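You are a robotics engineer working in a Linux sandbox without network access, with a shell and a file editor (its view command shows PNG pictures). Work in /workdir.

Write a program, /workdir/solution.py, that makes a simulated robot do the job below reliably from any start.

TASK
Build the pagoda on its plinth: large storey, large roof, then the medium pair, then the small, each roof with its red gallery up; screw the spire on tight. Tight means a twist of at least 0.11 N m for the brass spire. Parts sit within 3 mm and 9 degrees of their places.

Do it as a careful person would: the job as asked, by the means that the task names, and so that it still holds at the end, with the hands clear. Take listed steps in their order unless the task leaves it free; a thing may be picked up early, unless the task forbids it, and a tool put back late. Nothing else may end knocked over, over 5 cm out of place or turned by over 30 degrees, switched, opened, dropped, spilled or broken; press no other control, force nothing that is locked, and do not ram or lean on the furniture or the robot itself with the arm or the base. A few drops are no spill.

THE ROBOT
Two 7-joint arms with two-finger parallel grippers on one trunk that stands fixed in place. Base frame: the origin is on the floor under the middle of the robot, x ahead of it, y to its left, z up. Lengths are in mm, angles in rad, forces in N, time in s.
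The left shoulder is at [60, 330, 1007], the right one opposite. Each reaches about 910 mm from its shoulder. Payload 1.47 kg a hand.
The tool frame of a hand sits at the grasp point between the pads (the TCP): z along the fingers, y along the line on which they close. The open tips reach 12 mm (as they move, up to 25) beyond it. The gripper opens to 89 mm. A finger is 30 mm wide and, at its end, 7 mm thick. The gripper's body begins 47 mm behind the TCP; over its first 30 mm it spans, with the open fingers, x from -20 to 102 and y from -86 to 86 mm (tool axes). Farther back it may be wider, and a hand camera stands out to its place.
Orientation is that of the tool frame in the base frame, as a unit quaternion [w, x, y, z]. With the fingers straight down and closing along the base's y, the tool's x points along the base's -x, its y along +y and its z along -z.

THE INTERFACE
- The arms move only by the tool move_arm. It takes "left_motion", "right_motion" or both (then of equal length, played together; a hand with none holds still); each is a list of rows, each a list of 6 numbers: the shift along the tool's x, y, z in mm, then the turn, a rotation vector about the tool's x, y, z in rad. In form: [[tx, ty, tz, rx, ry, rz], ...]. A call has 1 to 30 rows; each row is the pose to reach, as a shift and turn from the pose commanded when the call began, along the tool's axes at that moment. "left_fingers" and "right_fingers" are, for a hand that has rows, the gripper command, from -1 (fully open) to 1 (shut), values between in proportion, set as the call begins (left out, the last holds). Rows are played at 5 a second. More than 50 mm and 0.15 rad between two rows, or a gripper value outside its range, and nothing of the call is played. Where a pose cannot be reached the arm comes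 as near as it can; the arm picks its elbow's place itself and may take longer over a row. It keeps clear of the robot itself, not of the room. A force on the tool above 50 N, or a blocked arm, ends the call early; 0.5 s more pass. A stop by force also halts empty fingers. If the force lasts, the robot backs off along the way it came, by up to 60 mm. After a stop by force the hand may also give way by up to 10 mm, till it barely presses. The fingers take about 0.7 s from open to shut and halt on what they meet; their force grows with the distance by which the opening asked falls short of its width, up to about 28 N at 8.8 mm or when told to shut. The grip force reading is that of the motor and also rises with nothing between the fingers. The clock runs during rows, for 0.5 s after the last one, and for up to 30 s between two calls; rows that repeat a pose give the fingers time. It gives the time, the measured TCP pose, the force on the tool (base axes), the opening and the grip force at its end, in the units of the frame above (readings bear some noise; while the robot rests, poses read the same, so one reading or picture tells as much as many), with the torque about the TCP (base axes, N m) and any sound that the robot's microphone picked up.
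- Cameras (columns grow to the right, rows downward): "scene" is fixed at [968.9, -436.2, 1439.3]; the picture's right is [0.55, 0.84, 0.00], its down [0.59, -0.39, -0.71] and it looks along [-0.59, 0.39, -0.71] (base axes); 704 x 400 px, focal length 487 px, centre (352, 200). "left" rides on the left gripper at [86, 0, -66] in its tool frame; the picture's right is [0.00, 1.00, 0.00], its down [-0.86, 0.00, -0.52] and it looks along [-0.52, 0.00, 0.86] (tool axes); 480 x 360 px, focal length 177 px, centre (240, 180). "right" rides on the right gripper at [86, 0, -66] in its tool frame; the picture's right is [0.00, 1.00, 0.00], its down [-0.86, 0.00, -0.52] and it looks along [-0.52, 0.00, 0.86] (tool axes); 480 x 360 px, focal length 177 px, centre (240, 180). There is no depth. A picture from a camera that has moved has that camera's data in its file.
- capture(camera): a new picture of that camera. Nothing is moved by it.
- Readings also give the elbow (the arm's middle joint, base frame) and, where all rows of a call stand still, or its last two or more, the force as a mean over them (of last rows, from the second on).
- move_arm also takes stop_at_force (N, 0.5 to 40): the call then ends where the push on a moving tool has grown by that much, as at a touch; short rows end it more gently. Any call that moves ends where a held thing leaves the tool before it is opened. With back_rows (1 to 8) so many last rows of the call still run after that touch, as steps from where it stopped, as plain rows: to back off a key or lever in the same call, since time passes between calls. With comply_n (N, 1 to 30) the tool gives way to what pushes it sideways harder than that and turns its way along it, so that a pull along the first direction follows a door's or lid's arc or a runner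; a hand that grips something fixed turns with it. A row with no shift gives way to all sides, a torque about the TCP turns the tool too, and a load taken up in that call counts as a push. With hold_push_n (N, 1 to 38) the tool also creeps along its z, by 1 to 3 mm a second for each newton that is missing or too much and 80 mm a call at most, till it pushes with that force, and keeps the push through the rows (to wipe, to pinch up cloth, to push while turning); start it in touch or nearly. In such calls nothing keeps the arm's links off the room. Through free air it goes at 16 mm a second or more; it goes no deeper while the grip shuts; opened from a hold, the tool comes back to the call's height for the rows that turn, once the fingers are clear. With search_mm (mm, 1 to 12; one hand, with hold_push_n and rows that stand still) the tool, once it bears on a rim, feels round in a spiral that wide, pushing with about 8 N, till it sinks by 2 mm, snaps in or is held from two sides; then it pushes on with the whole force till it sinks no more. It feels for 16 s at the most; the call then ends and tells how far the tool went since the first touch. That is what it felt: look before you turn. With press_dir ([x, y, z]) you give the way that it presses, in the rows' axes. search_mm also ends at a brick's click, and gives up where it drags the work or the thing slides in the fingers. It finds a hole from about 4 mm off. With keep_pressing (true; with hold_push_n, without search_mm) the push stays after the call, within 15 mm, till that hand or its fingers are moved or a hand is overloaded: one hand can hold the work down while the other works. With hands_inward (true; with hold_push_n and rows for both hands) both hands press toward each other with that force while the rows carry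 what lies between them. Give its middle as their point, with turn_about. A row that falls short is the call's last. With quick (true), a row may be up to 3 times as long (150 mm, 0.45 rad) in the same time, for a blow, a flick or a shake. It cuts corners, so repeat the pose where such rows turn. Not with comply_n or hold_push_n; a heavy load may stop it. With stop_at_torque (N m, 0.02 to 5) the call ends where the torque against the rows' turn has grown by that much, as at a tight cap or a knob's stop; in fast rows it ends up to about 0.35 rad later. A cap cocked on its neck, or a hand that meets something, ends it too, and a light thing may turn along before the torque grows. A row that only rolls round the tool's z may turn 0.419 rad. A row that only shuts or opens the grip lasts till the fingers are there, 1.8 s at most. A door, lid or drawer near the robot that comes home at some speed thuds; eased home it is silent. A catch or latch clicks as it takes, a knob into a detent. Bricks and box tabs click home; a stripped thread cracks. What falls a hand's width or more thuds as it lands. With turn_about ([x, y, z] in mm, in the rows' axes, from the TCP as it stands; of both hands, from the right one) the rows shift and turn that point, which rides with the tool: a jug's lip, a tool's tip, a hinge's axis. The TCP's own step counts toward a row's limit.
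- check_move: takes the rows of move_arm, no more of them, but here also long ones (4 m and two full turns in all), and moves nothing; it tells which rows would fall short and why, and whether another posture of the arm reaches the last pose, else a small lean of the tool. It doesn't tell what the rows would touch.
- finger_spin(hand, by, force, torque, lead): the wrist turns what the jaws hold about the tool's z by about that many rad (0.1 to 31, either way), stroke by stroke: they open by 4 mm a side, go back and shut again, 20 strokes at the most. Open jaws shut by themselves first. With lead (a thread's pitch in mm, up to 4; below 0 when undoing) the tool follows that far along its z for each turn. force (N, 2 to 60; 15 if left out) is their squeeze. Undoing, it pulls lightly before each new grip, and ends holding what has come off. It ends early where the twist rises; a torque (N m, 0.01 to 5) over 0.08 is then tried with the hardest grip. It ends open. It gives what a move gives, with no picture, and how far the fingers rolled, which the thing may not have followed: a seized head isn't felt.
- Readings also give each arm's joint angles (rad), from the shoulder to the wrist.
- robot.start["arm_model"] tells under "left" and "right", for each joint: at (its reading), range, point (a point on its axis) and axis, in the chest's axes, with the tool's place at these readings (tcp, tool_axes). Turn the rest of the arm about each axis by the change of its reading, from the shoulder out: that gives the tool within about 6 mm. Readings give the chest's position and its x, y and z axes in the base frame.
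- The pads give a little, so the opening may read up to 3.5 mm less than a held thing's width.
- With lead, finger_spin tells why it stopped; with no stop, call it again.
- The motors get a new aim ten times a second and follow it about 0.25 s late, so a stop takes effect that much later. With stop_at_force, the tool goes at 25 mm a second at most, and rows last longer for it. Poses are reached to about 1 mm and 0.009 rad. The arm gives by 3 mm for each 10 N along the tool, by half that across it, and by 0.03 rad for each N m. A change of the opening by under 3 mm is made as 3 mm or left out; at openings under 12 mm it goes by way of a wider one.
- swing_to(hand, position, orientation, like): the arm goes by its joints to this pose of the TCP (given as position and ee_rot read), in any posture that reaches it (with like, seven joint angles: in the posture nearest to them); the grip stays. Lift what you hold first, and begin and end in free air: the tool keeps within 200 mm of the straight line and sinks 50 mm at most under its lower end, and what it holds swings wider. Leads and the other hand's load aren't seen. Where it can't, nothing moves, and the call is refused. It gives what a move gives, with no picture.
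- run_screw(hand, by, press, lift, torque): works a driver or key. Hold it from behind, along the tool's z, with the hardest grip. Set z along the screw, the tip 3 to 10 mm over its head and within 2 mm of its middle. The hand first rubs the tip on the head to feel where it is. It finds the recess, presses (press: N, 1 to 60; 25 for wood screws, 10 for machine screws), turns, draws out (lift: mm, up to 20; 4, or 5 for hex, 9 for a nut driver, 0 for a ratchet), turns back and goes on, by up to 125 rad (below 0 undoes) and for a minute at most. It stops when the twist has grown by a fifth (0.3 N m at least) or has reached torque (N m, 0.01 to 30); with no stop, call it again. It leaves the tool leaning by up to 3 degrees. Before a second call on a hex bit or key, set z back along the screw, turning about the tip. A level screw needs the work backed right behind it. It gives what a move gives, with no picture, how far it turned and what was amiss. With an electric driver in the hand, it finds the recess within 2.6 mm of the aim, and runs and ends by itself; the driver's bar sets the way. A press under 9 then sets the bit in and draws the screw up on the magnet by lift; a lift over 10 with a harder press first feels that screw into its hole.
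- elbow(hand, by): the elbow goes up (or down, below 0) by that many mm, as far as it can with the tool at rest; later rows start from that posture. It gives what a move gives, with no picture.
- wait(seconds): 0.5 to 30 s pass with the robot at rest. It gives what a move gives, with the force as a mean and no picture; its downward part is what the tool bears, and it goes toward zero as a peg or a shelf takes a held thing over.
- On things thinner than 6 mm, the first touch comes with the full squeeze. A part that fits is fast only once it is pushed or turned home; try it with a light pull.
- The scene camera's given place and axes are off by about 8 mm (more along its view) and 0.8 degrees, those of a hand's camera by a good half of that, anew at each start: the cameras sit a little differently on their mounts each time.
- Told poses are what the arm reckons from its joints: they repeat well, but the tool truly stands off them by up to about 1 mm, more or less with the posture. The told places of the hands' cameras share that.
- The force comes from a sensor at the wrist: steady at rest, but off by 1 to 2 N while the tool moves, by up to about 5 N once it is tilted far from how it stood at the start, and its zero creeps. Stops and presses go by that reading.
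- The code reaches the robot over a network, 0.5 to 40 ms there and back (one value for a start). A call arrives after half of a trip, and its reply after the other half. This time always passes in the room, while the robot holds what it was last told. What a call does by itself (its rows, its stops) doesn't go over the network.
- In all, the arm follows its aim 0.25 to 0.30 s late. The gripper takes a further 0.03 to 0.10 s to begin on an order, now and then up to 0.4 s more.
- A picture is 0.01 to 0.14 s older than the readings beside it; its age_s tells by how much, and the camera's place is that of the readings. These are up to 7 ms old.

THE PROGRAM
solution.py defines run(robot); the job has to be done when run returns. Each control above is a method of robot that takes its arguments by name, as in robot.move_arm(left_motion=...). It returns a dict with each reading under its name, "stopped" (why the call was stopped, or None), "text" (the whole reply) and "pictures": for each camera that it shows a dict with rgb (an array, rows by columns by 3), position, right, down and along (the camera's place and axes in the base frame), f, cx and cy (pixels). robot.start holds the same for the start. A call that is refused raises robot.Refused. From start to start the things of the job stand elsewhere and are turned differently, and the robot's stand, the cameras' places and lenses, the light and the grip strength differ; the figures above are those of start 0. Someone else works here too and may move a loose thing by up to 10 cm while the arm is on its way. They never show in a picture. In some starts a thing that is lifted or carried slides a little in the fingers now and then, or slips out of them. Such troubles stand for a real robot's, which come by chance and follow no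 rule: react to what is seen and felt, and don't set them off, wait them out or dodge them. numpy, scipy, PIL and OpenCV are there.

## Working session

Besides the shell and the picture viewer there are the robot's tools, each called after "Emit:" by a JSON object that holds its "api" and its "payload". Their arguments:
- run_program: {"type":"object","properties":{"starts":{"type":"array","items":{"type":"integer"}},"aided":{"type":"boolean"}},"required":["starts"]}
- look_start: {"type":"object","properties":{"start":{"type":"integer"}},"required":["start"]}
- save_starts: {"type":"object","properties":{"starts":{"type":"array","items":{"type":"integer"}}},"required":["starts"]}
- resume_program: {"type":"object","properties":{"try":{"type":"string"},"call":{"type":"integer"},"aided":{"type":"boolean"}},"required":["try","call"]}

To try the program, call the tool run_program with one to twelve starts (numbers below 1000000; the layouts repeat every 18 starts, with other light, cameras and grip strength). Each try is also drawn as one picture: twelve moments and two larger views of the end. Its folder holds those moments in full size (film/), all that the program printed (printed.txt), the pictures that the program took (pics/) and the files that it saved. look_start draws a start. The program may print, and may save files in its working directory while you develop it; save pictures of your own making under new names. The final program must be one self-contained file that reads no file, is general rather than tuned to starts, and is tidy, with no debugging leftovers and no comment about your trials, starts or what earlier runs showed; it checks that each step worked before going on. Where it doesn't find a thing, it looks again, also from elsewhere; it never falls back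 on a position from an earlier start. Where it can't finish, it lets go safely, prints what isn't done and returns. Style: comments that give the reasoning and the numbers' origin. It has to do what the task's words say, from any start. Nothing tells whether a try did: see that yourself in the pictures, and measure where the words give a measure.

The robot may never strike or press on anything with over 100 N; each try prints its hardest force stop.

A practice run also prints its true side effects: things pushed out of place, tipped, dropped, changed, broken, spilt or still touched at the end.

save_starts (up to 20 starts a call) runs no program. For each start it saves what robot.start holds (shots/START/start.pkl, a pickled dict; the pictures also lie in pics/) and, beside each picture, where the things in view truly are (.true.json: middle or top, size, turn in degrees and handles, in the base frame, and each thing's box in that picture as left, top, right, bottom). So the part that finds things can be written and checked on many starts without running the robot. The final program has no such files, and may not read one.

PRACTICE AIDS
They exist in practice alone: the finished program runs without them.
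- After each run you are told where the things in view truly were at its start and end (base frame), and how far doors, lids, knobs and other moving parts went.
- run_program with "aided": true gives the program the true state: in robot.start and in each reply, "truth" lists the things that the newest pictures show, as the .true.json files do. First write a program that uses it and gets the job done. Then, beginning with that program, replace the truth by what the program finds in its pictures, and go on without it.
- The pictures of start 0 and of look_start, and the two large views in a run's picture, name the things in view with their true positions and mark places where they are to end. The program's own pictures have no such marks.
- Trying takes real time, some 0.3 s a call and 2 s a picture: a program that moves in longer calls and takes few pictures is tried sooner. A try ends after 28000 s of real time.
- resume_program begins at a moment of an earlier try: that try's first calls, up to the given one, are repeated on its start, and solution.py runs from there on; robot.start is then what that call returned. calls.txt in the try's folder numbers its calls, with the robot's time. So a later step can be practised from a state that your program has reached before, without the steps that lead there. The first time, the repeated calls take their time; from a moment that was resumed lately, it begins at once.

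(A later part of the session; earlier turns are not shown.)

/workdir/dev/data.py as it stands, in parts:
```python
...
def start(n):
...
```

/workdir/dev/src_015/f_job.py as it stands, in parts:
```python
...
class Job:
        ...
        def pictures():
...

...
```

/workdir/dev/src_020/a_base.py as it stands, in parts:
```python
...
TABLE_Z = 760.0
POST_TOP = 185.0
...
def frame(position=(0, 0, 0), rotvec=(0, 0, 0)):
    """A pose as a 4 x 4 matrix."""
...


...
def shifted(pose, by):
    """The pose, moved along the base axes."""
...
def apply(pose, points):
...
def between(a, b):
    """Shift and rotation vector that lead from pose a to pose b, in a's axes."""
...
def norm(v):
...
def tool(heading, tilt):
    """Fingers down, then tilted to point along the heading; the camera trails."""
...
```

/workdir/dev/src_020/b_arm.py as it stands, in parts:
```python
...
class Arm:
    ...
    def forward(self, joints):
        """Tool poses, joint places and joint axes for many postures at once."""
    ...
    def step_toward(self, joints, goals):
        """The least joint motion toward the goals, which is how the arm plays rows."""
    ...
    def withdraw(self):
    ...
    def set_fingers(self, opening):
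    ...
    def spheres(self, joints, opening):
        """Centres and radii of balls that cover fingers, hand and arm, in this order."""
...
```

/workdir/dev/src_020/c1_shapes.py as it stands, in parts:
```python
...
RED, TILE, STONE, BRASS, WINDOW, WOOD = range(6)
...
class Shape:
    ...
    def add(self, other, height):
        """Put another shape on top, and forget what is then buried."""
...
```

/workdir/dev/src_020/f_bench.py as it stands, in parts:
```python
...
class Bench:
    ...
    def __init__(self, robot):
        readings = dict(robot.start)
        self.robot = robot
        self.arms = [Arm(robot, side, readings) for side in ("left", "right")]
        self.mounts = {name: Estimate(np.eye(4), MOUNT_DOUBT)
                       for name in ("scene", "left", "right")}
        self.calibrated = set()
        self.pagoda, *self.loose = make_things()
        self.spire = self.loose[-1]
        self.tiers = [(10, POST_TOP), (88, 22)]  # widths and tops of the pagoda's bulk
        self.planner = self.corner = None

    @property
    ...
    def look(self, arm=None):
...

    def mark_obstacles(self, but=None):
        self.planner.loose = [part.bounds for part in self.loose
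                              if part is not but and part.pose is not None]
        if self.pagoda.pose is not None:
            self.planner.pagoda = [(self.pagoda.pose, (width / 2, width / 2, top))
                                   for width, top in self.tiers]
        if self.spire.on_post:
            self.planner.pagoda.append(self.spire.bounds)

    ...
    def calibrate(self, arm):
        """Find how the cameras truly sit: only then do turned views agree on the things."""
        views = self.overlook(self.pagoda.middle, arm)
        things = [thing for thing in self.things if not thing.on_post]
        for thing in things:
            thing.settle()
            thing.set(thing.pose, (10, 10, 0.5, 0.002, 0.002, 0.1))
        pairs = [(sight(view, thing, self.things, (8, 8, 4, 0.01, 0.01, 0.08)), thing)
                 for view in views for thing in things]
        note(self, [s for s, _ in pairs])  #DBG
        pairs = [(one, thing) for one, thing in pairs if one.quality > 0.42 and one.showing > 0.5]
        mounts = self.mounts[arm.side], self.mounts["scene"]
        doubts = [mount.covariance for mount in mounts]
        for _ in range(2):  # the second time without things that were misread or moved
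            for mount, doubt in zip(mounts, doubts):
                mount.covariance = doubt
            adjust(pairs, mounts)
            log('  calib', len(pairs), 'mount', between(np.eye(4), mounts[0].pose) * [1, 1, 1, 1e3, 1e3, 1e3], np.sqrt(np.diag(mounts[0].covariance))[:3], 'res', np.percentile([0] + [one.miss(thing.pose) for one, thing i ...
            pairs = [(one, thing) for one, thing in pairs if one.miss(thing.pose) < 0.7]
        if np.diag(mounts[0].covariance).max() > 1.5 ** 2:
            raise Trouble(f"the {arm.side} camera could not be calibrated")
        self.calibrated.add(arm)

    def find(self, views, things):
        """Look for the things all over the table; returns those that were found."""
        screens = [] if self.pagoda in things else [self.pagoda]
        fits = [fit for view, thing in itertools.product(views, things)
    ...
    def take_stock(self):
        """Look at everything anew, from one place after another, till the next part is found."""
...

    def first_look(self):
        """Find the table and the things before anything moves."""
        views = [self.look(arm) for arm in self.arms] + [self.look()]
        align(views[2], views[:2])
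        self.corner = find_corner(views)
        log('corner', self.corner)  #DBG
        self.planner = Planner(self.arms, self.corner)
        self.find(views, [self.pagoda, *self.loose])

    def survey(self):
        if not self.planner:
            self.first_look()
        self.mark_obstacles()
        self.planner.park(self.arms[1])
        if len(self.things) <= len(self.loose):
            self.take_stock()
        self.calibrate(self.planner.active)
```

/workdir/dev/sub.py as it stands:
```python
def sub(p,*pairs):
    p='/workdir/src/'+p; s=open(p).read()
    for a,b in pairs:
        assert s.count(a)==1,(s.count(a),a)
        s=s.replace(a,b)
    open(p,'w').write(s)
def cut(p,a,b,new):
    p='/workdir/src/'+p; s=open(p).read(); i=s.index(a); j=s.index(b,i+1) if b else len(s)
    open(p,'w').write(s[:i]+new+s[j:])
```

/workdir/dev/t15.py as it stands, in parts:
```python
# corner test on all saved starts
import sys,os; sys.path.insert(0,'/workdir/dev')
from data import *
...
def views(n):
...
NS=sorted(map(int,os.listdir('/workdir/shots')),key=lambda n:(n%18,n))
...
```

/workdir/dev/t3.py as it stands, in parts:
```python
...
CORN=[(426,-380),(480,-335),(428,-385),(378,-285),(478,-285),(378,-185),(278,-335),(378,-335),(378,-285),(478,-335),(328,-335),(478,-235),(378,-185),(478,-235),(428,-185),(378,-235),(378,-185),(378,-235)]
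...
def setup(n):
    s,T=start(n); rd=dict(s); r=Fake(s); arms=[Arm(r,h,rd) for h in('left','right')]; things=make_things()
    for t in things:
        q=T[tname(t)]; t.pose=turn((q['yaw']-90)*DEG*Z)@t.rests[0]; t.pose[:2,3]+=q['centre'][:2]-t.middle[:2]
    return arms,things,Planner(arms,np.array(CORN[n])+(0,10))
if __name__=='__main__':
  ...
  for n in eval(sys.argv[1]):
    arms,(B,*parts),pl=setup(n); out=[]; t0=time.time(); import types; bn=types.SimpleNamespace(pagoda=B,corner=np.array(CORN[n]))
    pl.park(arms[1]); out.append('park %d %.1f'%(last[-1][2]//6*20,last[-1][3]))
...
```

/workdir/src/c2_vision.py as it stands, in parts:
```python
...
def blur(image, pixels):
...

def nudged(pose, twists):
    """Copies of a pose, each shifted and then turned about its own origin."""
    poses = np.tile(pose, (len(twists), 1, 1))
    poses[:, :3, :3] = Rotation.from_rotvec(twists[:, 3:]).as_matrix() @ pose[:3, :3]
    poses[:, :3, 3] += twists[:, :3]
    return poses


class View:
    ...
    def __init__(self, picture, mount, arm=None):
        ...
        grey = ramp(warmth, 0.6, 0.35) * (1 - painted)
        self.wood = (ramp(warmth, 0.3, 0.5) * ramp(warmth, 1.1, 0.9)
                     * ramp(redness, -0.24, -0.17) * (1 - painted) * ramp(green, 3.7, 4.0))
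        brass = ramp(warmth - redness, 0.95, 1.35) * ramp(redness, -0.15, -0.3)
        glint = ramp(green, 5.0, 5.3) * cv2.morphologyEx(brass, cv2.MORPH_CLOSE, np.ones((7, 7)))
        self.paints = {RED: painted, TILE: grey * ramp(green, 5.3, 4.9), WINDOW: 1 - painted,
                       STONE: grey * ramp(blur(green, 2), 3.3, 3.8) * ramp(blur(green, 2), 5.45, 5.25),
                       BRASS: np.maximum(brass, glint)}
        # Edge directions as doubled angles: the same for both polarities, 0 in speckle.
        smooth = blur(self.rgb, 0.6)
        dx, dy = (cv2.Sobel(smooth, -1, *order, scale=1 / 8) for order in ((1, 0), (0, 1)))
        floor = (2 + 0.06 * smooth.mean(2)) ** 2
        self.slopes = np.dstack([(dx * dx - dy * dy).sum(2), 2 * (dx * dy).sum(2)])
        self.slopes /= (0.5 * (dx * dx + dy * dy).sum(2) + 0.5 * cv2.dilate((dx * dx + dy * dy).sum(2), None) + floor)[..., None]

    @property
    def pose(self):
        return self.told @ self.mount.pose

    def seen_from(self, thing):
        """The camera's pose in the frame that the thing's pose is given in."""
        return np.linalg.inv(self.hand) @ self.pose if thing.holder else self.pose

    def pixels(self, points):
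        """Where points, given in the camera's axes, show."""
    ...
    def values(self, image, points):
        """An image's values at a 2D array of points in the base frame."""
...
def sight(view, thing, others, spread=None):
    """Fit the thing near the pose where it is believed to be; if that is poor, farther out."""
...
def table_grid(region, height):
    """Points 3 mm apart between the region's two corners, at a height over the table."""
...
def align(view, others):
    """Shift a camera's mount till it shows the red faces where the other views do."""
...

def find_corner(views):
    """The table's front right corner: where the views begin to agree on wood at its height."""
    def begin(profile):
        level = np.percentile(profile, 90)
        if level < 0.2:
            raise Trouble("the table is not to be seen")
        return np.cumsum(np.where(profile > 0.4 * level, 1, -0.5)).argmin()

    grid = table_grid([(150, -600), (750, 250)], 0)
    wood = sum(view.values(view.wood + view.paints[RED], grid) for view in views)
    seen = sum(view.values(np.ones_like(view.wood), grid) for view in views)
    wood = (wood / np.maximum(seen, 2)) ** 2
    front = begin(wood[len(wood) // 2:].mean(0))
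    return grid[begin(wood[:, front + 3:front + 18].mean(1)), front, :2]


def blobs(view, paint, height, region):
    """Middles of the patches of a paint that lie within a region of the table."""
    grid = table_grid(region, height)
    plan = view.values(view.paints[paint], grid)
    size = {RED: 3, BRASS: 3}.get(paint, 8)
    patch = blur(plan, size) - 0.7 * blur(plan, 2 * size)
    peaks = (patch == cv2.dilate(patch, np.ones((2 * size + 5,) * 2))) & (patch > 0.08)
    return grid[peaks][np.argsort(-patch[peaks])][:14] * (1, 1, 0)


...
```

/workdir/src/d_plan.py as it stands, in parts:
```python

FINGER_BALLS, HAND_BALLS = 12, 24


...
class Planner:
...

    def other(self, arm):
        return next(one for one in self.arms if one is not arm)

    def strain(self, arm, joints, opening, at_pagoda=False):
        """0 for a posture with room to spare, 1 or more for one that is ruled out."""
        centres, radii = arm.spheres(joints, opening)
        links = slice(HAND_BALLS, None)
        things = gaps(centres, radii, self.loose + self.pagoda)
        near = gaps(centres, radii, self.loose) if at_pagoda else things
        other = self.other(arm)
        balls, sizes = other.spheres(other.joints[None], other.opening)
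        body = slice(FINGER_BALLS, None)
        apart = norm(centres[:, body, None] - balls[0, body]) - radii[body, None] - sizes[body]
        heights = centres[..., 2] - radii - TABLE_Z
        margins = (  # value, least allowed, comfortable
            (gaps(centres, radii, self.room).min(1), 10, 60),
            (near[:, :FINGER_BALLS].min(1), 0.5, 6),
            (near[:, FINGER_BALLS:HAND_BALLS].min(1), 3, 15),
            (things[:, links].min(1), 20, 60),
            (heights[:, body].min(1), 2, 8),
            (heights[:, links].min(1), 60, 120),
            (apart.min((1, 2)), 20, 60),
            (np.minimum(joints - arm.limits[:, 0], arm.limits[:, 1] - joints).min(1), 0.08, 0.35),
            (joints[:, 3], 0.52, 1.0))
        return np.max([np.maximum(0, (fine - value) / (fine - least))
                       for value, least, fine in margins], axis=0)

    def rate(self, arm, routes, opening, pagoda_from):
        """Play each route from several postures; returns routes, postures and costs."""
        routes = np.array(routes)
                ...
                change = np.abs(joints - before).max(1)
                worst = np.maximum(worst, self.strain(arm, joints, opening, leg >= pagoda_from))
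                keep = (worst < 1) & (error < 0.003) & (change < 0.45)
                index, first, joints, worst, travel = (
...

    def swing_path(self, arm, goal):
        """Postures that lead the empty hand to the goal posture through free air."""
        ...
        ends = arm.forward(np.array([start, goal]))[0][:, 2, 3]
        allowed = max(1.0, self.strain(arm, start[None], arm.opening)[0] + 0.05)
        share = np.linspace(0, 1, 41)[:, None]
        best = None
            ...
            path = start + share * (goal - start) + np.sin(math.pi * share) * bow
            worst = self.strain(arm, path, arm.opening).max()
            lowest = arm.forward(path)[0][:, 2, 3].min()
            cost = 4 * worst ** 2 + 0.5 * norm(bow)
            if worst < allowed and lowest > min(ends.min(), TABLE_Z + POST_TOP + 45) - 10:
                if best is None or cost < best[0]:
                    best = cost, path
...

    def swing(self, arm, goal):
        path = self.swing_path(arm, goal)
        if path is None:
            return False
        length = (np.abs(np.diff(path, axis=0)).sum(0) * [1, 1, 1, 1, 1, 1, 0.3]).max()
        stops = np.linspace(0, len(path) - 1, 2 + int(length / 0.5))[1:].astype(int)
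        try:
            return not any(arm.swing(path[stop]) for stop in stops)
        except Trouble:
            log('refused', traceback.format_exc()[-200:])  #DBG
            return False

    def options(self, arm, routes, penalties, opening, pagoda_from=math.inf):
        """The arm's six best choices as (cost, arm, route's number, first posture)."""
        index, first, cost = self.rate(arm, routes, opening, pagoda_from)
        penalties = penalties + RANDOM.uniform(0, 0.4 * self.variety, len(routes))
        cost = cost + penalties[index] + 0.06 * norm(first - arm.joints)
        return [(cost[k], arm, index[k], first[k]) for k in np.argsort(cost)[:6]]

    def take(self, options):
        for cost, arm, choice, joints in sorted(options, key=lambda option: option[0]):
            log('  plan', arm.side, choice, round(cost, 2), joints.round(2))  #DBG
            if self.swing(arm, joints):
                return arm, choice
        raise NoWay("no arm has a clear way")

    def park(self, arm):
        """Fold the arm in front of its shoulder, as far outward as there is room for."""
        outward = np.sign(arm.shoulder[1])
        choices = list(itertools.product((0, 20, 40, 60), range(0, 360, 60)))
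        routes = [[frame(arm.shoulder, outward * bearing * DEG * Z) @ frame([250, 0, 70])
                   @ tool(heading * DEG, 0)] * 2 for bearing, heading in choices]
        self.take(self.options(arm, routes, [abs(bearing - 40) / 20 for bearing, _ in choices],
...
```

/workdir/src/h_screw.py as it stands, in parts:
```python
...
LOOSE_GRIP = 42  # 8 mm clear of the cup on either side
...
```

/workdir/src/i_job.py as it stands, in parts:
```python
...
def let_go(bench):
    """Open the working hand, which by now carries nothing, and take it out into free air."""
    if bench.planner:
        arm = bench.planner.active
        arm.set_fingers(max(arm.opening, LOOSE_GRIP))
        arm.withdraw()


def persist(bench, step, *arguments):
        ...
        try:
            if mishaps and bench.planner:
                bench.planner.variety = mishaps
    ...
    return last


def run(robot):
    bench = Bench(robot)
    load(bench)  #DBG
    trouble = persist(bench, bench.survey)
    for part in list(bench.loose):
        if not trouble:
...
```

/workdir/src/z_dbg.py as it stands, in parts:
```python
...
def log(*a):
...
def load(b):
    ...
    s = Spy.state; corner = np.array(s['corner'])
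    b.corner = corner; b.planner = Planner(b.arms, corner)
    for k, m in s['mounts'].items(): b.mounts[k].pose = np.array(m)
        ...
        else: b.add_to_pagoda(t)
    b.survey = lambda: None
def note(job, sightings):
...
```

View /workdir/pics/z.png

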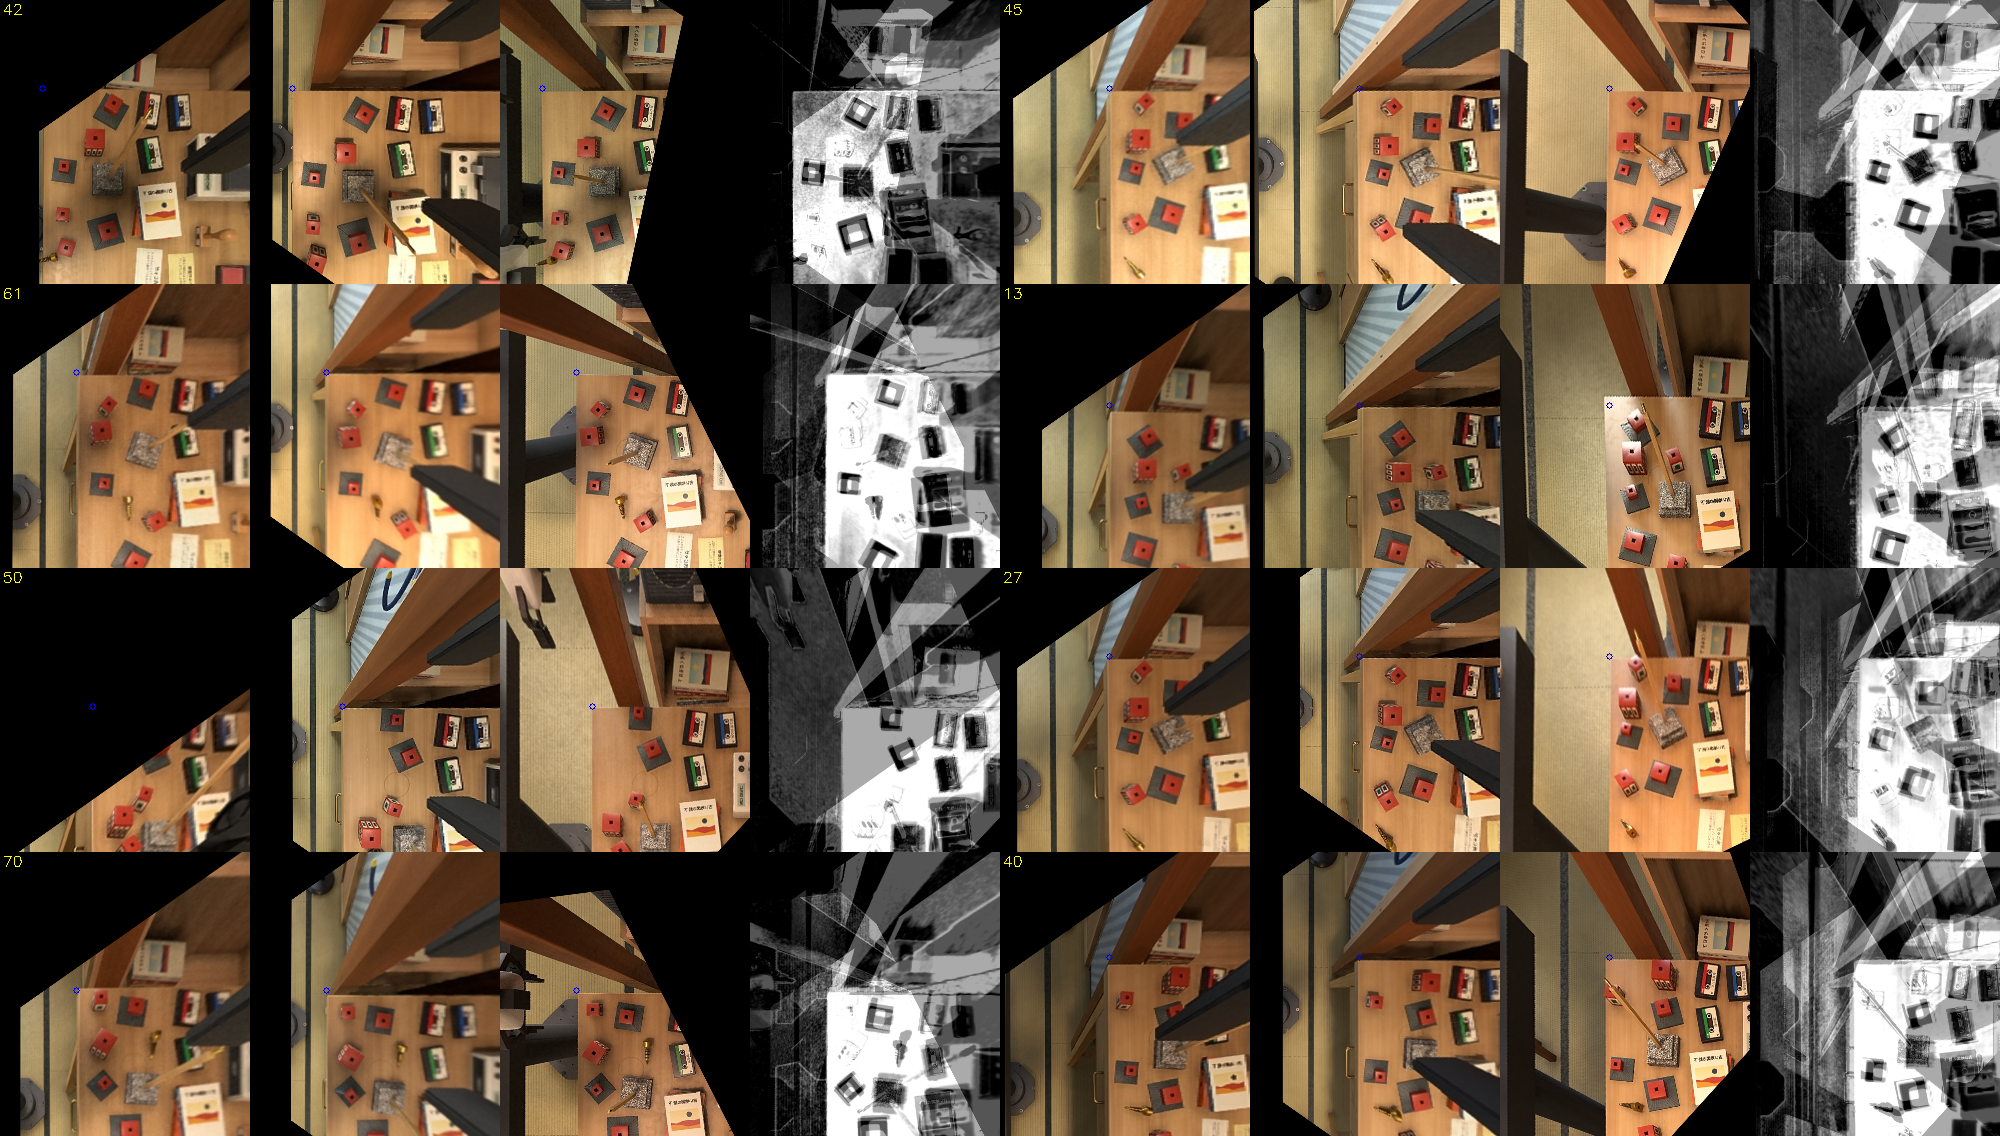

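```bash
cd /workdir && cat > /tmp/e.py <<'E'
import sys; sys.path.insert(0,'/workdir/dev')
from sub import *
cut('c2_vision.py','        # Edge directions as doubled angles','    @property\n    def pose','''        self.slopes = edge_directions(self.rgb)

''')
sub('c2_vision.py',('def nudged(pose, twists):','''def edge_directions(rgb):
    """Cosine and sine of each edge's doubled angle: the same for both polarities, 0 in speckle."""
    smooth = blur(rgb, 0.6)
    dx, dy = (cv2.Sobel(smooth, -1, *order, scale=1 / 8) for order in ((1, 0), (0, 1)))
    power = (dx * dx + dy * dy).sum(2)
    grain = (2 + 0.06 * smooth.mean(2)) ** 2
    scale = (power + cv2.dilate(power, None)) / 2 + grain
    return np.dstack([(dx * dx - dy * dy).sum(2) / scale, 2 * (dx * dy).sum(2) / scale])


def nudged(pose, twists):'''))
cut('c2_vision.py','def find_corner','def blobs','''def find_corner(views):
    """The table's front right corner: two long edges leave it in all views, with wood between."""
    def ahead(image, x, y):
        return cv2.blur(image, (x // 3, y // 3), anchor=(0, 0), borderType=cv2.BORDER_CONSTANT)

    grid, score = table_grid([(150, -600), (900, 400)], 0), 0
    for view in views:
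        inside = cv2.erode(view.values(np.ones_like(view.wood), grid), np.ones((7, 7)))
        lengthwise = edge_directions(view.values(view.rgb, grid))[..., 0] * inside
        edges = ahead(lengthwise, 3, 300) - ahead(lengthwise, 240, 3)
        score += blur(cv2.dilate(edges, np.ones((5, 5))), 1.5)  # the views differ by 6 mm or so
        score += 0.5 * ahead(view.values(view.wood + view.paints[RED], grid), 90, 90)
    find_corner.score = score  #DBG
    return grid.reshape(-1, 3)[score.argmax(), :2]


''')
E
python3 /tmp/e.py; cat > /tmp/a.py <<'E'
import sys; sys.path.insert(0,'/workdir/dev')
from t15 import *
last=-1; E=[]
for n in NS:
    V,arms,T=views(n); c=find_corner(V); s=find_corner.score; g=table_grid([(150, -600), (900, 400)], 0)[...,:2]
    if n%18!=last: print('\n',n%18,end=' '); last=n%18
    far=np.abs(g-CORN[n%18]).max(2)>25; k=np.where(far,s,0).argmax()
    print('| %d'%n,(c-CORN[n%18]).astype(int),'%.1f/%.1f'%(s[~far].max(),s[far].max()),(g.reshape(-1,2)[k]-CORN[n%18]).astype(int),end=' '); E.append(c-CORN[n%18])
print(np.mean(E,0),np.std(E,0),np.min(E,0),np.max(E,0))
E
OMP_NUM_THREADS=1 python3 /tmp/a.py
```

```text
 0 | 0 [ 0 -1] 4.7/4.2 [  0 182] | 18 [ 6 -1] 5.0/4.7 [  6 344] | 36 [ 9 -1] 5.0/4.2 [  6 104] | 54 [-9 -4] 4.9/4.2 [ -6 341] | 72 [ 3 -1] 4.5/3.9 [  6 182] 
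 1 | 1 [-3  5] 5.5/4.1 [-3 83] | 19 [0 2] 5.3/4.0 [ -3 335] | 37 [0 8] 5.2/3.9 [  0 341] | 55 [-3  5] 5.1/4.1 [ -3 107] | 73 [-3  5] 4.7/4.0 [ -3 341] 
 2 | 2 [ 4 -2] 4.4/4.1 [  4 313] | 20 [4 4] 3.9/3.7 [  1 115] | 38 [-2  1] 4.2/3.8 [ -5 112] | 56 [ -2 310] 3.7/3.8 [ -2 310] | 74 [-5  4] 5.0/3.8 [28  4] 
 3 | 3 [ 0 12] 5.2/3.9 [54 12] | 21 [-6 12] 5.4/4.2 [ -3 321] | 39 [-3  6] 4.2/3.8 [ -3 315] | 57 [-3  6] 5.4/4.1 [  0 318] 
 4 | 4 [ 5 12] 4.9/3.9 [  5 378] | 22 [-7  3] 5.1/4.3 [ -7 372] | 40 [-7  9] 5.7/4.5 [-7 27] | 58 [-4  3] 5.9/4.2 [143   3] 
 5 | 5 [6 5] 5.6/4.2 [ 6 65] | 23 [0 5] 3.8/3.5 [  0 152] | 41 [0 8] 5.5/4.2 [  0 149] | 59 [3 5] 5.3/4.0 [  3 146] 
 6 | 6 [10 11] 5.4/4.2 [40 11] | 24 [1 5] 5.2/4.0 [97  5] | 42 [-2  8] 4.1/3.6 [  1 119] | 60 [1 5] 5.3/4.1 [-26   5] | 78 [-2 -4] 3.4/3.2 [94 -4] | 96 [ 7 11] 4.6/3.9 [-26  11] 
 7 | 7 [0 2] 5.1/4.0 [  0 368] | 25 [-3  8] 5.3/4.4 [  0 371] | 43 [ 3 20] 4.1/3.9 [ 3 26] | 61 [0 5] 5.4/3.8 [  0 368] 
 8 | 8 [-6  0] 4.6/3.7 [237   0] | 26 [-3  6] 5.6/4.0 [-3 69] | 44 [0 3] 5.1/4.0 [27  3] | 62 [-3 12] 4.7/3.8 [-3 27] 
 9 | 9 [-4 11] 5.1/3.9 [26 11] | 27 [2 5] 5.0/3.9 [164   2] | 45 [-4  8] 5.6/4.1 [26  8] | 63 [-4  5] 5.7/4.2 [-4 71] 
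 10 | 10 [ 8 11] 4.3/3.8 [131  11] | 28 [ 2 -1] 5.1/3.9 [44 -1] | 46 [-1  8] 4.5/4.1 [122   8] | 64 [5 8] 4.7/4.0 [44  8] | 82 [-1  8] 4.1/4.1 [122  11] 
 11 | 11 [5 7] 5.3/3.7 [26  7] | 29 [ 2 -2] 5.6/4.2 [  2 322] | 47 [-1  4] 5.2/3.8 [26  4] | 65 [ 2 10] 4.6/3.5 [38 10] 
 12 | 12 [0 5] 4.2/3.8 [159   5] | 30 [ -3 254] 3.7/3.9 [ -3 254] | 48 [ 3 -1] 4.6/3.9 [162   2] | 66 [ -6 257] 2.9/3.5 [ -6 257] 
 13 | 13 [ -1 334] 3.2/3.4 [ -1 334] | 31 [ 2 -2] 4.9/4.0 [158  -2] | 49 [-4  4] 5.6/4.2 [-28   4] | 67 [-1  1] 4.7/4.1 [-31   1] 
 14 | 14 [-5  5] 4.9/3.7 [-5 77] | 32 [ 7 -4] 4.4/3.6 [190  -4] | 50 [-2  2] 3.5/3.3 [ -2 269] | 68 [-5  8] 4.5/3.8 [-5 74] 
 15 | 15 [-6  7] 5.5/4.4 [-12 229] | 33 [0 1] 4.3/3.8 [  0 136] | 51 [3 4] 4.1/3.5 [  0 220] | 69 [ 6 10] 5.0/3.8 [  6 148] 
 16 | 16 [3 5] 4.6/3.6 [195   5] | 34 [-3 14] 5.2/4.1 [-3 26] | 52 [0 2] 5.1/3.8 [ -3 116] | 70 [ 3 11] 4.9/3.9 [ 3 26] 
 17 | 17 [  0 361] 4.0/4.4 [  0 361] | 35 [6 4] 4.9/3.9 [  9 178] | 53 [ 6 -2] 5.2/4.1 [  6 181] | 71 [ 6 10] 4.4/4.4 [  3 358] [ 0.08 24.15] [ 4.15 73.95] [-9. -4.] [ 10. 361.]
```

```bash
cd /workdir && cat > /tmp/e.py <<'E'
import sys; sys.path.insert(0,'/workdir/dev')
from sub import *
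cut('c2_vision.py','def find_corner','def blobs','''def find_corner(views):
    """The table's front right corner: two long edges begin there in all views, and so does wood."""
    def onset(image, x, y):
        """The mean over so many cells ahead of each cell, less the mean over those behind it."""
        ahead, behind = (cv2.blur(image, (x, y), anchor=anchor, borderType=cv2.BORDER_CONSTANT)
                         for anchor in ((0, 0), (x - 1, y - 1)))
        return ahead - behind

    grid, score = table_grid([(150, -600), (900, 400)], 0), 0
    for view in views:
        inside = cv2.erode(view.values(np.ones_like(view.wood), grid), np.ones((7, 7)))
        along_y = edge_directions(view.values(view.rgb, grid))[..., 0] * inside
        # The views differ by up to 9 mm, or three cells.
        front = cv2.dilate(cv2.blur(along_y, (1, 9)), np.ones((1, 5)))
        side = cv2.dilate(cv2.blur(-along_y, (9, 1)), np.ones((5, 1)))
        score += blur(onset(front, 1, 100) + onset(side, 80, 1), 1.5)
        score += 0.5 * onset(view.values(view.wood + view.paints[RED], grid), 30, 30)
    find_corner.score = score  #DBG
    return grid.reshape(-1, 3)[score.argmax(), :2]


''')
E
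python3 /tmp/e.py; OMP_NUM_THREADS=1 python3 /tmp/a.py
```

```text
 0 | 0 [ 0 -1] 4.8/3.8 [  0 104] | 18 [ 3 -1] 4.6/3.3 [27 -1] | 36 [ 6 -1] 4.6/3.6 [  6 -31] | 54 [-9 -7] 4.5/3.2 [ -9 -28] | 72 [ 3 -1] 4.9/3.8 [  3 101] 
 1 | 1 [-3  5] 5.4/3.7 [-3 26] | 19 [-3  2] 4.7/3.6 [ -3 104] | 37 [0 5] 5.3/3.8 [27  5] | 55 [-3  5] 5.3/3.7 [-3 26] | 73 [-3  5] 4.8/3.7 [-27   5] 
 2 | 2 [ 4 -2] 4.1/3.3 [103  -2] | 20 [1 4] 3.8/3.3 [  1 115] | 38 [-2  1] 4.0/3.4 [ -5 112] | 56 [1 4] 3.5/3.4 [ -2 112] | 74 [-5  4] 4.7/3.5 [28  4] 
 3 | 3 [0 9] 5.0/3.5 [ 0 27] | 21 [-6 12] 5.1/3.9 [-27  12] | 39 [-3  6] 3.8/3.3 [54  6] | 57 [-3  6] 5.3/3.7 [-57   6] 
 4 | 4 [5 9] 4.5/3.3 [-28   9] | 22 [-7  3] 4.8/3.6 [ -7 -27] | 40 [-7  9] 5.0/3.7 [-7 27] | 58 [-4  3] 5.9/4.0 [-31   3] 
 5 | 5 [3 5] 5.3/3.5 [ 3 65] | 23 [-3  5] 3.7/2.9 [  0 152] | 41 [-3  8] 5.6/3.7 [-27   8] | 59 [3 5] 5.1/3.2 [-27   5] 
 6 | 6 [10 11] 5.2/3.9 [-26  11] | 24 [1 5] 4.8/3.2 [  1 -28] | 42 [1 8] 4.1/3.2 [  1 119] | 60 [1 8] 5.1/4.0 [-26   5] | 78 [ 1 -4] 3.3/2.8 [28 -4] | 96 [7 8] 4.7/3.7 [28  8] 
 7 | 7 [0 2] 5.0/3.6 [-27   2] | 25 [-3  8] 5.0/3.7 [-27   8] | 43 [ 3 20] 4.2/4.1 [ 3 26] | 61 [-3  5] 5.0/3.5 [-27   5] 
 8 | 8 [-6  0] 4.5/3.5 [-6 63] | 26 [-3  6] 5.3/3.6 [27  6] | 44 [0 3] 5.3/3.6 [27  3] | 62 [-3 12] 4.7/3.9 [-3 27] 
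 9 | 9 [-4 14] 5.1/3.8 [-4 26] | 27 [2 5] 4.3/3.4 [-40   5] | 45 [-4  8] 5.1/3.6 [-37   5] | 63 [-4  5] 5.5/3.8 [-28   5] 
 10 | 10 [ 8 11] 4.4/3.4 [44 11] | 28 [ 2 -1] 5.1/3.6 [ 2 62] | 46 [-1  8] 4.6/3.7 [41  8] | 64 [2 8] 4.9/3.6 [ 2 68] | 82 [-1 11] 4.3/3.6 [122   8] 
 11 | 11 [5 7] 5.0/3.3 [26  7] | 29 [ 2 -2] 5.2/3.7 [-31  -2] | 47 [-1  4] 4.8/3.5 [-28   4] | 65 [ 5 13] 4.2/3.2 [35 13] 
 12 | 12 [0 5] 4.2/3.3 [ 0 80] | 30 [0 2] 3.3/2.8 [  0 152] | 48 [ 3 -1] 4.6/3.3 [  3 -28] | 66 [-3  5] 3.1/2.9 [ -3 140] 
 13 | 13 [-4 10] 2.9/2.8 [-10 -26] | 31 [ 2 -2] 4.2/3.0 [71 -2] | 49 [-4  4] 5.1/3.7 [-28   4] | 67 [-1  4] 4.6/4.1 [-28   4] 
 14 | 14 [-8  5] 4.5/3.5 [-26   5] | 32 [ 4 -4] 3.9/2.8 [-26  -4] | 50 [-5  2] 2.9/2.3 [274  20] | 68 [-5  8] 4.3/3.1 [-5 71] 
 15 | 15 [-3  7] 4.7/3.3 [-3 28] | 33 [0 1] 4.4/3.4 [ 0 58] | 51 [3 1] 4.2/3.0 [27  4] | 69 [ 6 10] 4.8/3.3 [ 6 28] 
 16 | 16 [3 5] 4.6/3.4 [ 0 35] | 34 [-3 14] 5.4/4.2 [-3 26] | 52 [-3  2] 4.8/3.8 [-3 35] | 70 [ 3 11] 4.8/3.7 [ 3 26] 
 17 | 17 [ 0 16] 4.0/3.5 [ 0 28] | 35 [6 4] 5.2/3.5 [ 6 97] | 53 [ 6 -2] 5.4/4.0 [  6 -26] | 71 [ 6 10] 4.5/3.6 [  0 190] [-0.19  5.15] [3.99 4.91] [-9. -7.] [10. 20.]
```

```bash
cd /workdir && cat > /tmp/b.py <<'E'
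import sys; sys.path.insert(0,'/workdir/dev')
from t15 import *
grid=table_grid([(150, -600), (900, 400)], 0); g=grid[...,:2]
D=[]
for n in NS:
    V,arms,T=views(n); d=[]
    for view in V:
        inside = cv2.erode(view.values(np.ones_like(view.wood), grid), np.ones((7, 7)))
        d.append((edge_directions(view.values(view.rgb, grid))[..., 0] * inside,view.values(view.wood + view.paints[RED], grid),inside))
    D.append((n,d))
def mean(im,x,y): return cv2.blur(im,(abs(x),abs(y)),anchor=(0 if x>0 else -x-1,0 if y>0 else -y-1),borderType=cv2.BORDER_CONSTANT)
def var(d,Lf=100,Ls=80,w=.5,prod=0,pw=1,q=30,b=1):
    F=S=W=0
    for a,wood,ins in d:
        a=np.sign(a)*np.abs(a)**pw
        front = cv2.dilate(cv2.blur(a, (1, 9)), np.ones((1, 5))); side = cv2.dilate(cv2.blur(-a, (9, 1)), np.ones((5, 1)))
        F=F+mean(front,1,Lf)-b*mean(front,1,-Lf); S=S+mean(side,Ls,1)-b*mean(side,-Ls,1)
        W=W+mean(wood,q,q)-(mean(wood,-q,q)+mean(wood,q,-q))/2
    if prod==1: return blur(np.sqrt(np.maximum(F,0)*np.maximum(S,0))*2+w*W,1.5)
    if prod==2: return blur(np.cbrt(np.maximum(F,0)*np.maximum(S,0)*np.maximum(W,0)),1.5)
    return blur(F+S+w*W,1.5)
for kw in [{},dict(prod=1),dict(prod=2),dict(prod=2,q=15),dict(prod=2,Lf=50,Ls=50),dict(prod=2,Lf=30,Ls=80),dict(prod=2,Lf=30,Ls=30,q=15),dict(prod=2,pw=3),dict(Lf=40,Ls=40),dict(Lf=40,Ls=40,w=1,q=15),dict(Lf=40,Ls=80,pw=3),dict(Lf=40,Ls=80,w=0,prod=1)]:
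    R=[]
    for n,d in D:
        s=var(d,**kw); dist=np.abs(g-CORN[n%18]-(0,5)).max(2); R.append(s[dist>30].max()/s[dist<15].max())
    k=np.argsort(R)[::-1][:4]; print(kw,np.median(R).round(2),[(D[i][0],round(float(R[i]),2)) for i in k])
E
OMP_NUM_THREADS=1 python3 /tmp/b.py
```

```text
{} 0.69 [(67, 0.87), (13, 0.86), (56, 0.85), (66, 0.84)]
{'prod': 1} 0.64 [(13, 0.86), (67, 0.86), (39, 0.82), (56, 0.81)]
{'prod': 2} 0.64 [(67, 0.84), (39, 0.84), (23, 0.84), (56, 0.81)]
{'prod': 2, 'q': 15} 0.62 [(20, 0.98), (23, 0.97), (56, 0.95), (39, 0.84)]
{'prod': 2, 'Lf': 50, 'Ls': 50} 0.6 [(66, 0.95), (56, 0.9), (27, 0.88), (78, 0.88)]
{'prod': 2, 'Lf': 30, 'Ls': 80} 0.63 [(56, 1.08), (66, 1.02), (20, 0.9), (32, 0.87)]
{'prod': 2, 'Lf': 30, 'Ls': 30, 'q': 15} 0.64 [(56, 1.38), (66, 1.35), (30, 1.13), (20, 1.12)]
{'prod': 2, 'pw': 3} 0.66 [(17, 0.93), (67, 0.91), (56, 0.86), (66, 0.85)]
{'Lf': 40, 'Ls': 40} 0.7 [(78, 1.41), (56, 1.25), (66, 1.16), (30, 1.08)]
{'Lf': 40, 'Ls': 40, 'w': 1, 'q': 15} 0.66 [(56, 1.37), (66, 1.21), (78, 1.11), (20, 1.04)]
{'Lf': 40, 'Ls': 80, 'pw': 3} 0.69 [(78, 1.35), (66, 1.11), (17, 1.09), (56, 1.04)]
{'Lf': 40, 'Ls': 80, 'w': 0, 'prod': 1} 0.72 [(56, 1.65), (66, 1.53), (30, 1.44), (78, 1.32)]
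```

```bash
cd /workdir && cat > /tmp/e.py <<'E'
import sys; sys.path.insert(0,'/workdir/dev')
from sub import *
cut('c2_vision.py','def find_corner','def blobs','''def find_corner(views):
    """The table's front right corner: two long edges begin there in all views, and so does wood."""
    def mean(image, x, y):
        """The mean over so many cells ahead of each cell or, below 0, behind it."""
        return cv2.blur(image, (abs(x), abs(y)), anchor=(max(0, -x - 1), max(0, -y - 1)),
                        borderType=cv2.BORDER_CONSTANT)

    grid, onsets = table_grid([(150, -600), (900, 400)], 0), []
    for view in views:
        inside = cv2.erode(view.values(np.ones_like(view.wood), grid), np.ones((7, 7)))
        along_y = edge_directions(view.values(view.rgb, grid))[..., 0] * inside
        front = cv2.dilate(cv2.blur(along_y, (1, 9)), np.ones((1, 5)))  # views differ by 2 cells
        side = cv2.dilate(cv2.blur(-along_y, (9, 1)), np.ones((5, 1)))
        wood = view.values(view.wood + view.paints[RED], grid)
        onsets.append([mean(front, 1, 100) - mean(front, 1, -100),
                       mean(side, 80, 1) - mean(side, -80, 1),
                       2 * mean(wood, 30, 30) - mean(wood, -30, 30) - mean(wood, 30, -30)])
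    score = blur(np.cbrt(np.sum(onsets, 0).clip(0).prod(0)), 1.5)
    find_corner.score = score  #DBG
    return grid.reshape(-1, 3)[score.argmax(), :2]


''')
E
python3 /tmp/e.py; OMP_NUM_THREADS=1 python3 /tmp/a.py | tail -1 | cut -c150-
cat > /tmp/c.py <<'E'
import sys; sys.path.insert(0,'/workdir/dev')
from t15 import *
def err(v,n):
    j=json.load(open(f'/workdir/shots/{n}/pics/000_scene.true.json')); j=j if isinstance(j,list) else j['things']; e=[]
    for t in j:
        if 'storey' in t['name']:
            p=apply(np.linalg.inv(v.pose),t['centre']); b=np.array(t['box']).reshape(2,2).mean(0)-.5; e.append((v.pixels(p)-b)*p[2]/v.f)
    return norm(np.median(e,0)) if e else -1
if __name__=='__main__':
  for n in NS:
    V,arms,T=views(n); a=err(V[2],n); V[2].mount.pose=np.eye(4); print('%d: %.0f>%.0f'%(n,err(V[2],n),a),end=' | ')
E
OMP_NUM_THREADS=1 python3 /tmp/c.py || head -c 600 shots/0/pics/000_scene.true.json
```

```text
 [-9. -4.] [10. 20.]
0: 16>3 | 18: 5>2 | 36: 5>2 | 54: 8>10 | 72: 24>4 | 1: 14>7 | 19: 11>9 | 37: 7>4 | 55: 15>7 | 73: 11>6 | 2: 12>4 | 20: 2>4 | 38: 9>6 | 56: 8>6 | 74: 13>9 | 3: 4>4 | 21: 4>11 | 39: 6>6 | 57: 10>7 | 4: 5>7 | 22: 8>9 | 40: 6>14 | 58: 19>10 | 5: 24>3 | 23: 9>5 | 41: 14>5 | 59: 9>4 | 6: 4>10 | 24: 5>5 | 42: 8>5 | 60: 15>5 | 78: 16>11 | 96: 11>1 | 7: 8>3 | 25: 12>5 | 43: 9>7 | 61: 20>4 | 8: 12>13 | 26: 12>8 | 44: 12>4 | 62: 5>9 | 9: 3>11 | 27: 18>5 | 45: 19>7 | 63: 11>11 | 10: 7>8 | 28: 11>2 | 46: 4>5 | 64: 16>1 | 82: 10>8 | 11: 2>1 | 29: 12>7 | 47: 10>5 | 65: 5>5 | 12: 30>6 | 30: 10>6 | 48: 11>4 | 66: 20>10 | 13: 19>13 | 31: 7>6 | 49: 8>10 | 67: 4>4 | 14: 10>8 | 32: 9>4 | 50: 5>7 | 68: 10>9 | 15: 12>9 | 33: 13>9 | 51: 17>5 | 69: 15>6 | 16: 6>6 | 34: 10>10 | 52: 4>4 | 70: 8>1 | 17: 20>10 | 35: 7>4 | 53: 8>4 | 71: 9>4 | 
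```

```bash
cd /workdir && cp -r src dev/src_021 && cat > /tmp/e.py <<'E'
import sys; sys.path.insert(0,'/workdir/dev')
from sub import *
cut('d_plan.py','\nFINGER_BALLS, HAND_BALLS','    def other(self','''
# ---- Planning. The arms keep clear of the robot only, so the room and the things are checked here.

FINGER_BALLS, HAND_BALLS = 12, 24  # where the fingers' balls end, and the hand's


def gaps(centres, radii, boxes):
    """Distance of each ball from the nearest of the boxes (pose, half sizes); below 0 inside."""
    gap = np.full(centres.shape[:-1], 1e3)
    for pose, half in boxes:
        outside = np.abs((centres - pose[:3, 3]) @ pose[:3, :3]) - half
        gap = np.minimum(gap, norm(outside.clip(0)) + np.minimum(outside.max(-1), 0))
    return gap - radii


def furniture(corner):
    """Boxes round what stands right of the table, as measured from its corner in pictures."""
    pillar_and_wall = (115, -262, 1000), (48, 200, 1000)
    shelf = (620, -225, 460), (400, 200, 460)
    radio = (620, -310, 650), (400, 200, 650)
    return [(frame(np.r_[corner, 0] + middle), half)
            for middle, half in (pillar_and_wall, shelf, radio)]


class Planner:
    """Chooses the arm, its posture and one of several routes for the tool."""

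    def __init__(self, arms):
        self.arms = arms
        self.active = arms[0]
        self.room, self.bumps, self.loose, self.pagoda = [], [], [], []
        self.variety = 0  # after a mishap, chance helps to choose another route

''')
sub('d_plan.py',
('''    def strain(self, arm, joints, opening, at_pagoda=False):
        """0 for a posture with room to spare, 1 or more for one that is ruled out."""''',
'''    def strains(self, arm, joints, opening, at_pagoda=False):
        """For each margin and posture: 0 with room to spare, 1 or more if it is ruled out."""'''),
('''        margins = (  # value, least allowed, comfortable
            (gaps(centres, radii, self.room).min(1), 10, 60),''','''        # Value, least allowed, comfortable. The arm's model errs by 6 mm and the corner by 5;
        # fingers and hand may go closer, as their last 100 mm are corrected by sight.
        margins = (
            (gaps(centres, radii, self.room + self.bumps).min(1), 10, 60),'''),
('''            (joints[:, 3], 0.52, 1.0))
        return np.max([np.maximum(0, (fine - value) / (fine - least))
                       for value, least, fine in margins], axis=0)''','''            (joints[:, 3], 0.52, 1.0))  # a nearly straight elbow can't follow rows
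        return np.array([(fine - value) / (fine - least) for value, least, fine in margins]).clip(0)'''),
('''                worst = np.maximum(worst, self.strain(arm, joints, opening, leg >= pagoda_from))
''','''                strains = self.strains(arm, joints, opening, leg >= pagoda_from)
                worst = np.maximum(worst, strains.max(0))
'''),
('''        allowed = max(1.0, self.strain(arm, start[None], arm.opening)[0] + 0.05)
''','''        floor = min(ends.min(), TABLE_Z + POST_TOP + 45) - 10
'''),
('''            worst = self.strain(arm, path, arm.opening).max()
            lowest = arm.forward(path)[0][:, 2, 3].min()
            cost = 4 * worst ** 2 + 0.5 * norm(bow)
            if worst < allowed and lowest > min(ends.min(), TABLE_Z + POST_TOP + 45) - 10:
''','''            strains = self.strains(arm, path, arm.opening)
            allowed = np.maximum(1, strains[:, :1] + 0.03)  # a cramped start may get no worse
            cost = 4 * strains[:, 3:].max() ** 2 + 0.5 * norm(bow)
            if (strains < allowed).all() and arm.forward(path)[0][:, 2, 3].min() > floor:
'''))
cut('d_plan.py','    def swing(self, arm, goal):','    def options','''    def swing(self, arm, goal):
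        """Follow a swing's path in steps of 0.5 rad, too short for the arm to stray from it."""
        path = self.swing_path(arm, goal)
        if path is None:
            return False
        length = (np.abs(np.diff(path, axis=0)).sum(0) * [1, 1, 1, 1, 1, 1, 0.3]).max()
        stops = path[np.linspace(0, len(path) - 1, 2 + int(length / 0.5)).astype(int)]
        try:
            for before, stop in zip(stops, stops[1:]):
                if arm.swing(stop):  # something unforeseen: keep away from this place from now on
                    log('TROUBLE bump')  #DBG
                    self.bumps.append((arm.pose @ frame(-60 * Z), (1, 1, 1)))
                    arm.swing(before)
                    return False
        except Trouble:
            log('refused', traceback.format_exc()[-200:])  #DBG
            return False
        return True

    def edge_away(self, arm):
        """A hand may start a finger's width from the pillar: leave such a place slowly, by feel."""
        goals = np.array([shifted(arm.pose, (x, y, 0))
                          for x, y in itertools.product((0, -50, 50), repeat=2)])
        joints = np.tile(arm.joints, (len(goals), 1))
        for _ in range(3):
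            joints, _ = arm.step_toward(joints, goals)
        strains = self.strains(arm, joints, arm.opening).max(0)
        log('  edge', arm.side, strains)  #DBG
        if strains[0] > 0.3:
            arm.move(goals[strains.argmin()], step=5, stop_at_force=6)

''')
sub('f_bench.py',
('''        self.planner = self.corner = None
''','''        self.planner = Planner(self.arms)
        self.corner, self.surveys = None, []
'''),
('''    def mark_obstacles(self, but=None):
''','''    def mark_obstacles(self, but=None):
        self.planner.room = furniture(self.corner)
'''),
('''        self.calibrated.add(arm)
''','''        self.calibrated.add(arm)
        self.surveys += views
        self.corner = find_corner(self.surveys)
        log('corner', self.corner)  #DBG
'''))
cut('f_bench.py','    def first_look(self):',None,'''    def first_look(self):
        """Find the table and the things before anything moves."""
        self.surveys = [self.look(arm) for arm in self.arms] + [self.look()]
        align(self.surveys[2], self.surveys[:2])
        self.corner = find_corner(self.surveys)
        log('corner', self.corner)  #DBG
        self.find(self.surveys, [self.pagoda, *self.loose])
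        self.mark_obstacles()

    def survey(self):
        """Clear the right arm away, make sure of the things and calibrate the left camera."""
        self.planner.edge_away(self.arms[1])
        self.planner.park(self.arms[1])
        if len(self.things) <= len(self.loose):
            self.take_stock()
        self.calibrate(self.planner.active)


''')
sub('i_job.py',('''    if bench.planner:
        arm = bench.planner.active
        arm.set_fingers(max(arm.opening, LOOSE_GRIP))
        arm.withdraw()
''','''    arm = bench.planner.active
    arm.set_fingers(max(arm.opening, LOOSE_GRIP))
    arm.withdraw()
'''),('if mishaps and bench.planner:','if mishaps:'),('''    load(bench)  #DBG
''','''    load(bench)  #DBG
    bench.first_look()
'''))
sub('z_dbg.py',('b.corner = corner; b.planner = Planner(b.arms, corner)','b.corner = corner'),('b.survey = lambda: None','b.survey = b.first_look = lambda: None'))
E
python3 /tmp/e.py; sed -i 's/return arms,things,Planner(arms,np.array(CORN\[n\])+(0,10))/pl=Planner(arms); pl.room=furniture(np.array(CORN[n%18])+(0,7)); return arms,things,pl/; s/corner=np.array(CORN\[n\])/corner=np.array(CORN[n%18])/' dev/t3.py
cat > /tmp/d.py <<'E'
import sys; sys.path.insert(0,'/workdir/dev')
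import data; from t3 import *; from t15 import NS
data.log=lambda *a: None
for n in NS:
  o=[]
  for off in ((0,0),(10,20),(-10,20),(10,-8),(0,68)):
    arms,things,pl=setup(n); true=furniture(np.array(CORN[n%18])); pl.room=furniture(np.array(CORN[n%18])+off); a=arms[1]; G=[]
    g=lambda J: gaps(*a.spheres(np.array(J),88.7),true).min()
    g0=g([a.joints])
    if g0>25: break
    def move(goal,**k):
        j=a.joints[None]
        for _ in range(4): j,_=a.step_toward(j,goal[None])
        G.append(g(np.linspace(a.joints,j[0],9))); sw(j[0])
    sw=a.swing
    def swing(j): G.append(g(np.linspace(a.joints,j,9))); return sw(j)
    a.move=move; a.swing=swing
    pl.edge_away(a)
    try: pl.park(a); o.append(np.round(G))
    except NoWay: o.append('NOWAY')
  if o: print(n,round(g0),*o)
E
OMP_NUM_THREADS=1 python3 /tmp/d.py
```

```text
21 19 [19. 75. 97. 91.] [ 19.  76. 132. 105.] [19. 73. 98. 94.] [ 19.  54. 117.  90.] [19. 54. 98.]
42 4 [  4.  54. 120.  52.] [ 4. 40. 28.] [ 4. 54. 56.] [  4.  52. 109.  32.] [  4.  54. 122. 125.  39.  34.]
78 8 [  8.  59. 117.  60.] [  8.  58. 116.  30.] [ 8. 59. 81. 66.] [ 8. 33. 32.] [  8.  59. 173. 264. 193.  83.]
96 15 [ 15.  49. 134. 185.  82.] [ 15.  39. 130. 169.  32.] [ 15.  59.  80. 154.  79.] [ 15.  56. 188.  30.] [ 15.  62. 192.  34.]
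43 24 [24. 64. 56.] [ 24.  55.  78. 107. 101.] [24. 78. 68.] [24. 38. 61. 87.] [24. 77. 79.]
44 22 [ 22.  83. 148.  80.] [22. 55. 60. 91.] [22. 83. 91. 93.] [22. 57. 82. 59.] [ 22.  83. 119.  74.]
62 22 [ 22.  80. 133.  89.] [ 22.  77. 120. 126.] [22. 78. 74. 72.] [22. 50. 70. 75.] [ 22.  55. 184. 167. 131.]
28 13 [ 13.  65. 103.  58.] [ 13.  65. 109.  53.] [ 13.  65. 194. 177.  60.] [13. 65. 50. 47.] [ 13.  65. 154. 164. 107.  57.]
64 18 [18. 63. 54. 58.] [ 18.  54.  63.  77. 114.  65.  62.] [ 18.  71. 120. 133. 134. 109.  79.] [18. 50. 79. 39.] [ 18.  70. 131.  41.]
16 9 [  9.  61. 228. 136.  85.] [ 9. 61. 73. 75.] [  9.  61. 148. 114.] [ 9. 58. 69.] [  9.  61. 207. 172. 124.]
70 3 [ 3. 55. 58.] [  3.  61. 259. 163. 112.] [  3.  61. 195. 111.] [ 3. 60. 54.] [  3.  61. 158.  70.  69.]
17 8 [  8.  49. 113. 114.] [  8.  56.  88. 126.] [ 8. 59. 65. 65.] [ 8. 65. 47. 53.] [  8.  65. 234. 113.  69.]
53 15 [ 15.  62. 102.] [ 15.  55. 136. 112.] [15. 55. 99. 85.] [15. 55. 38.] [ 15.  62. 189. 136. 101.]
```

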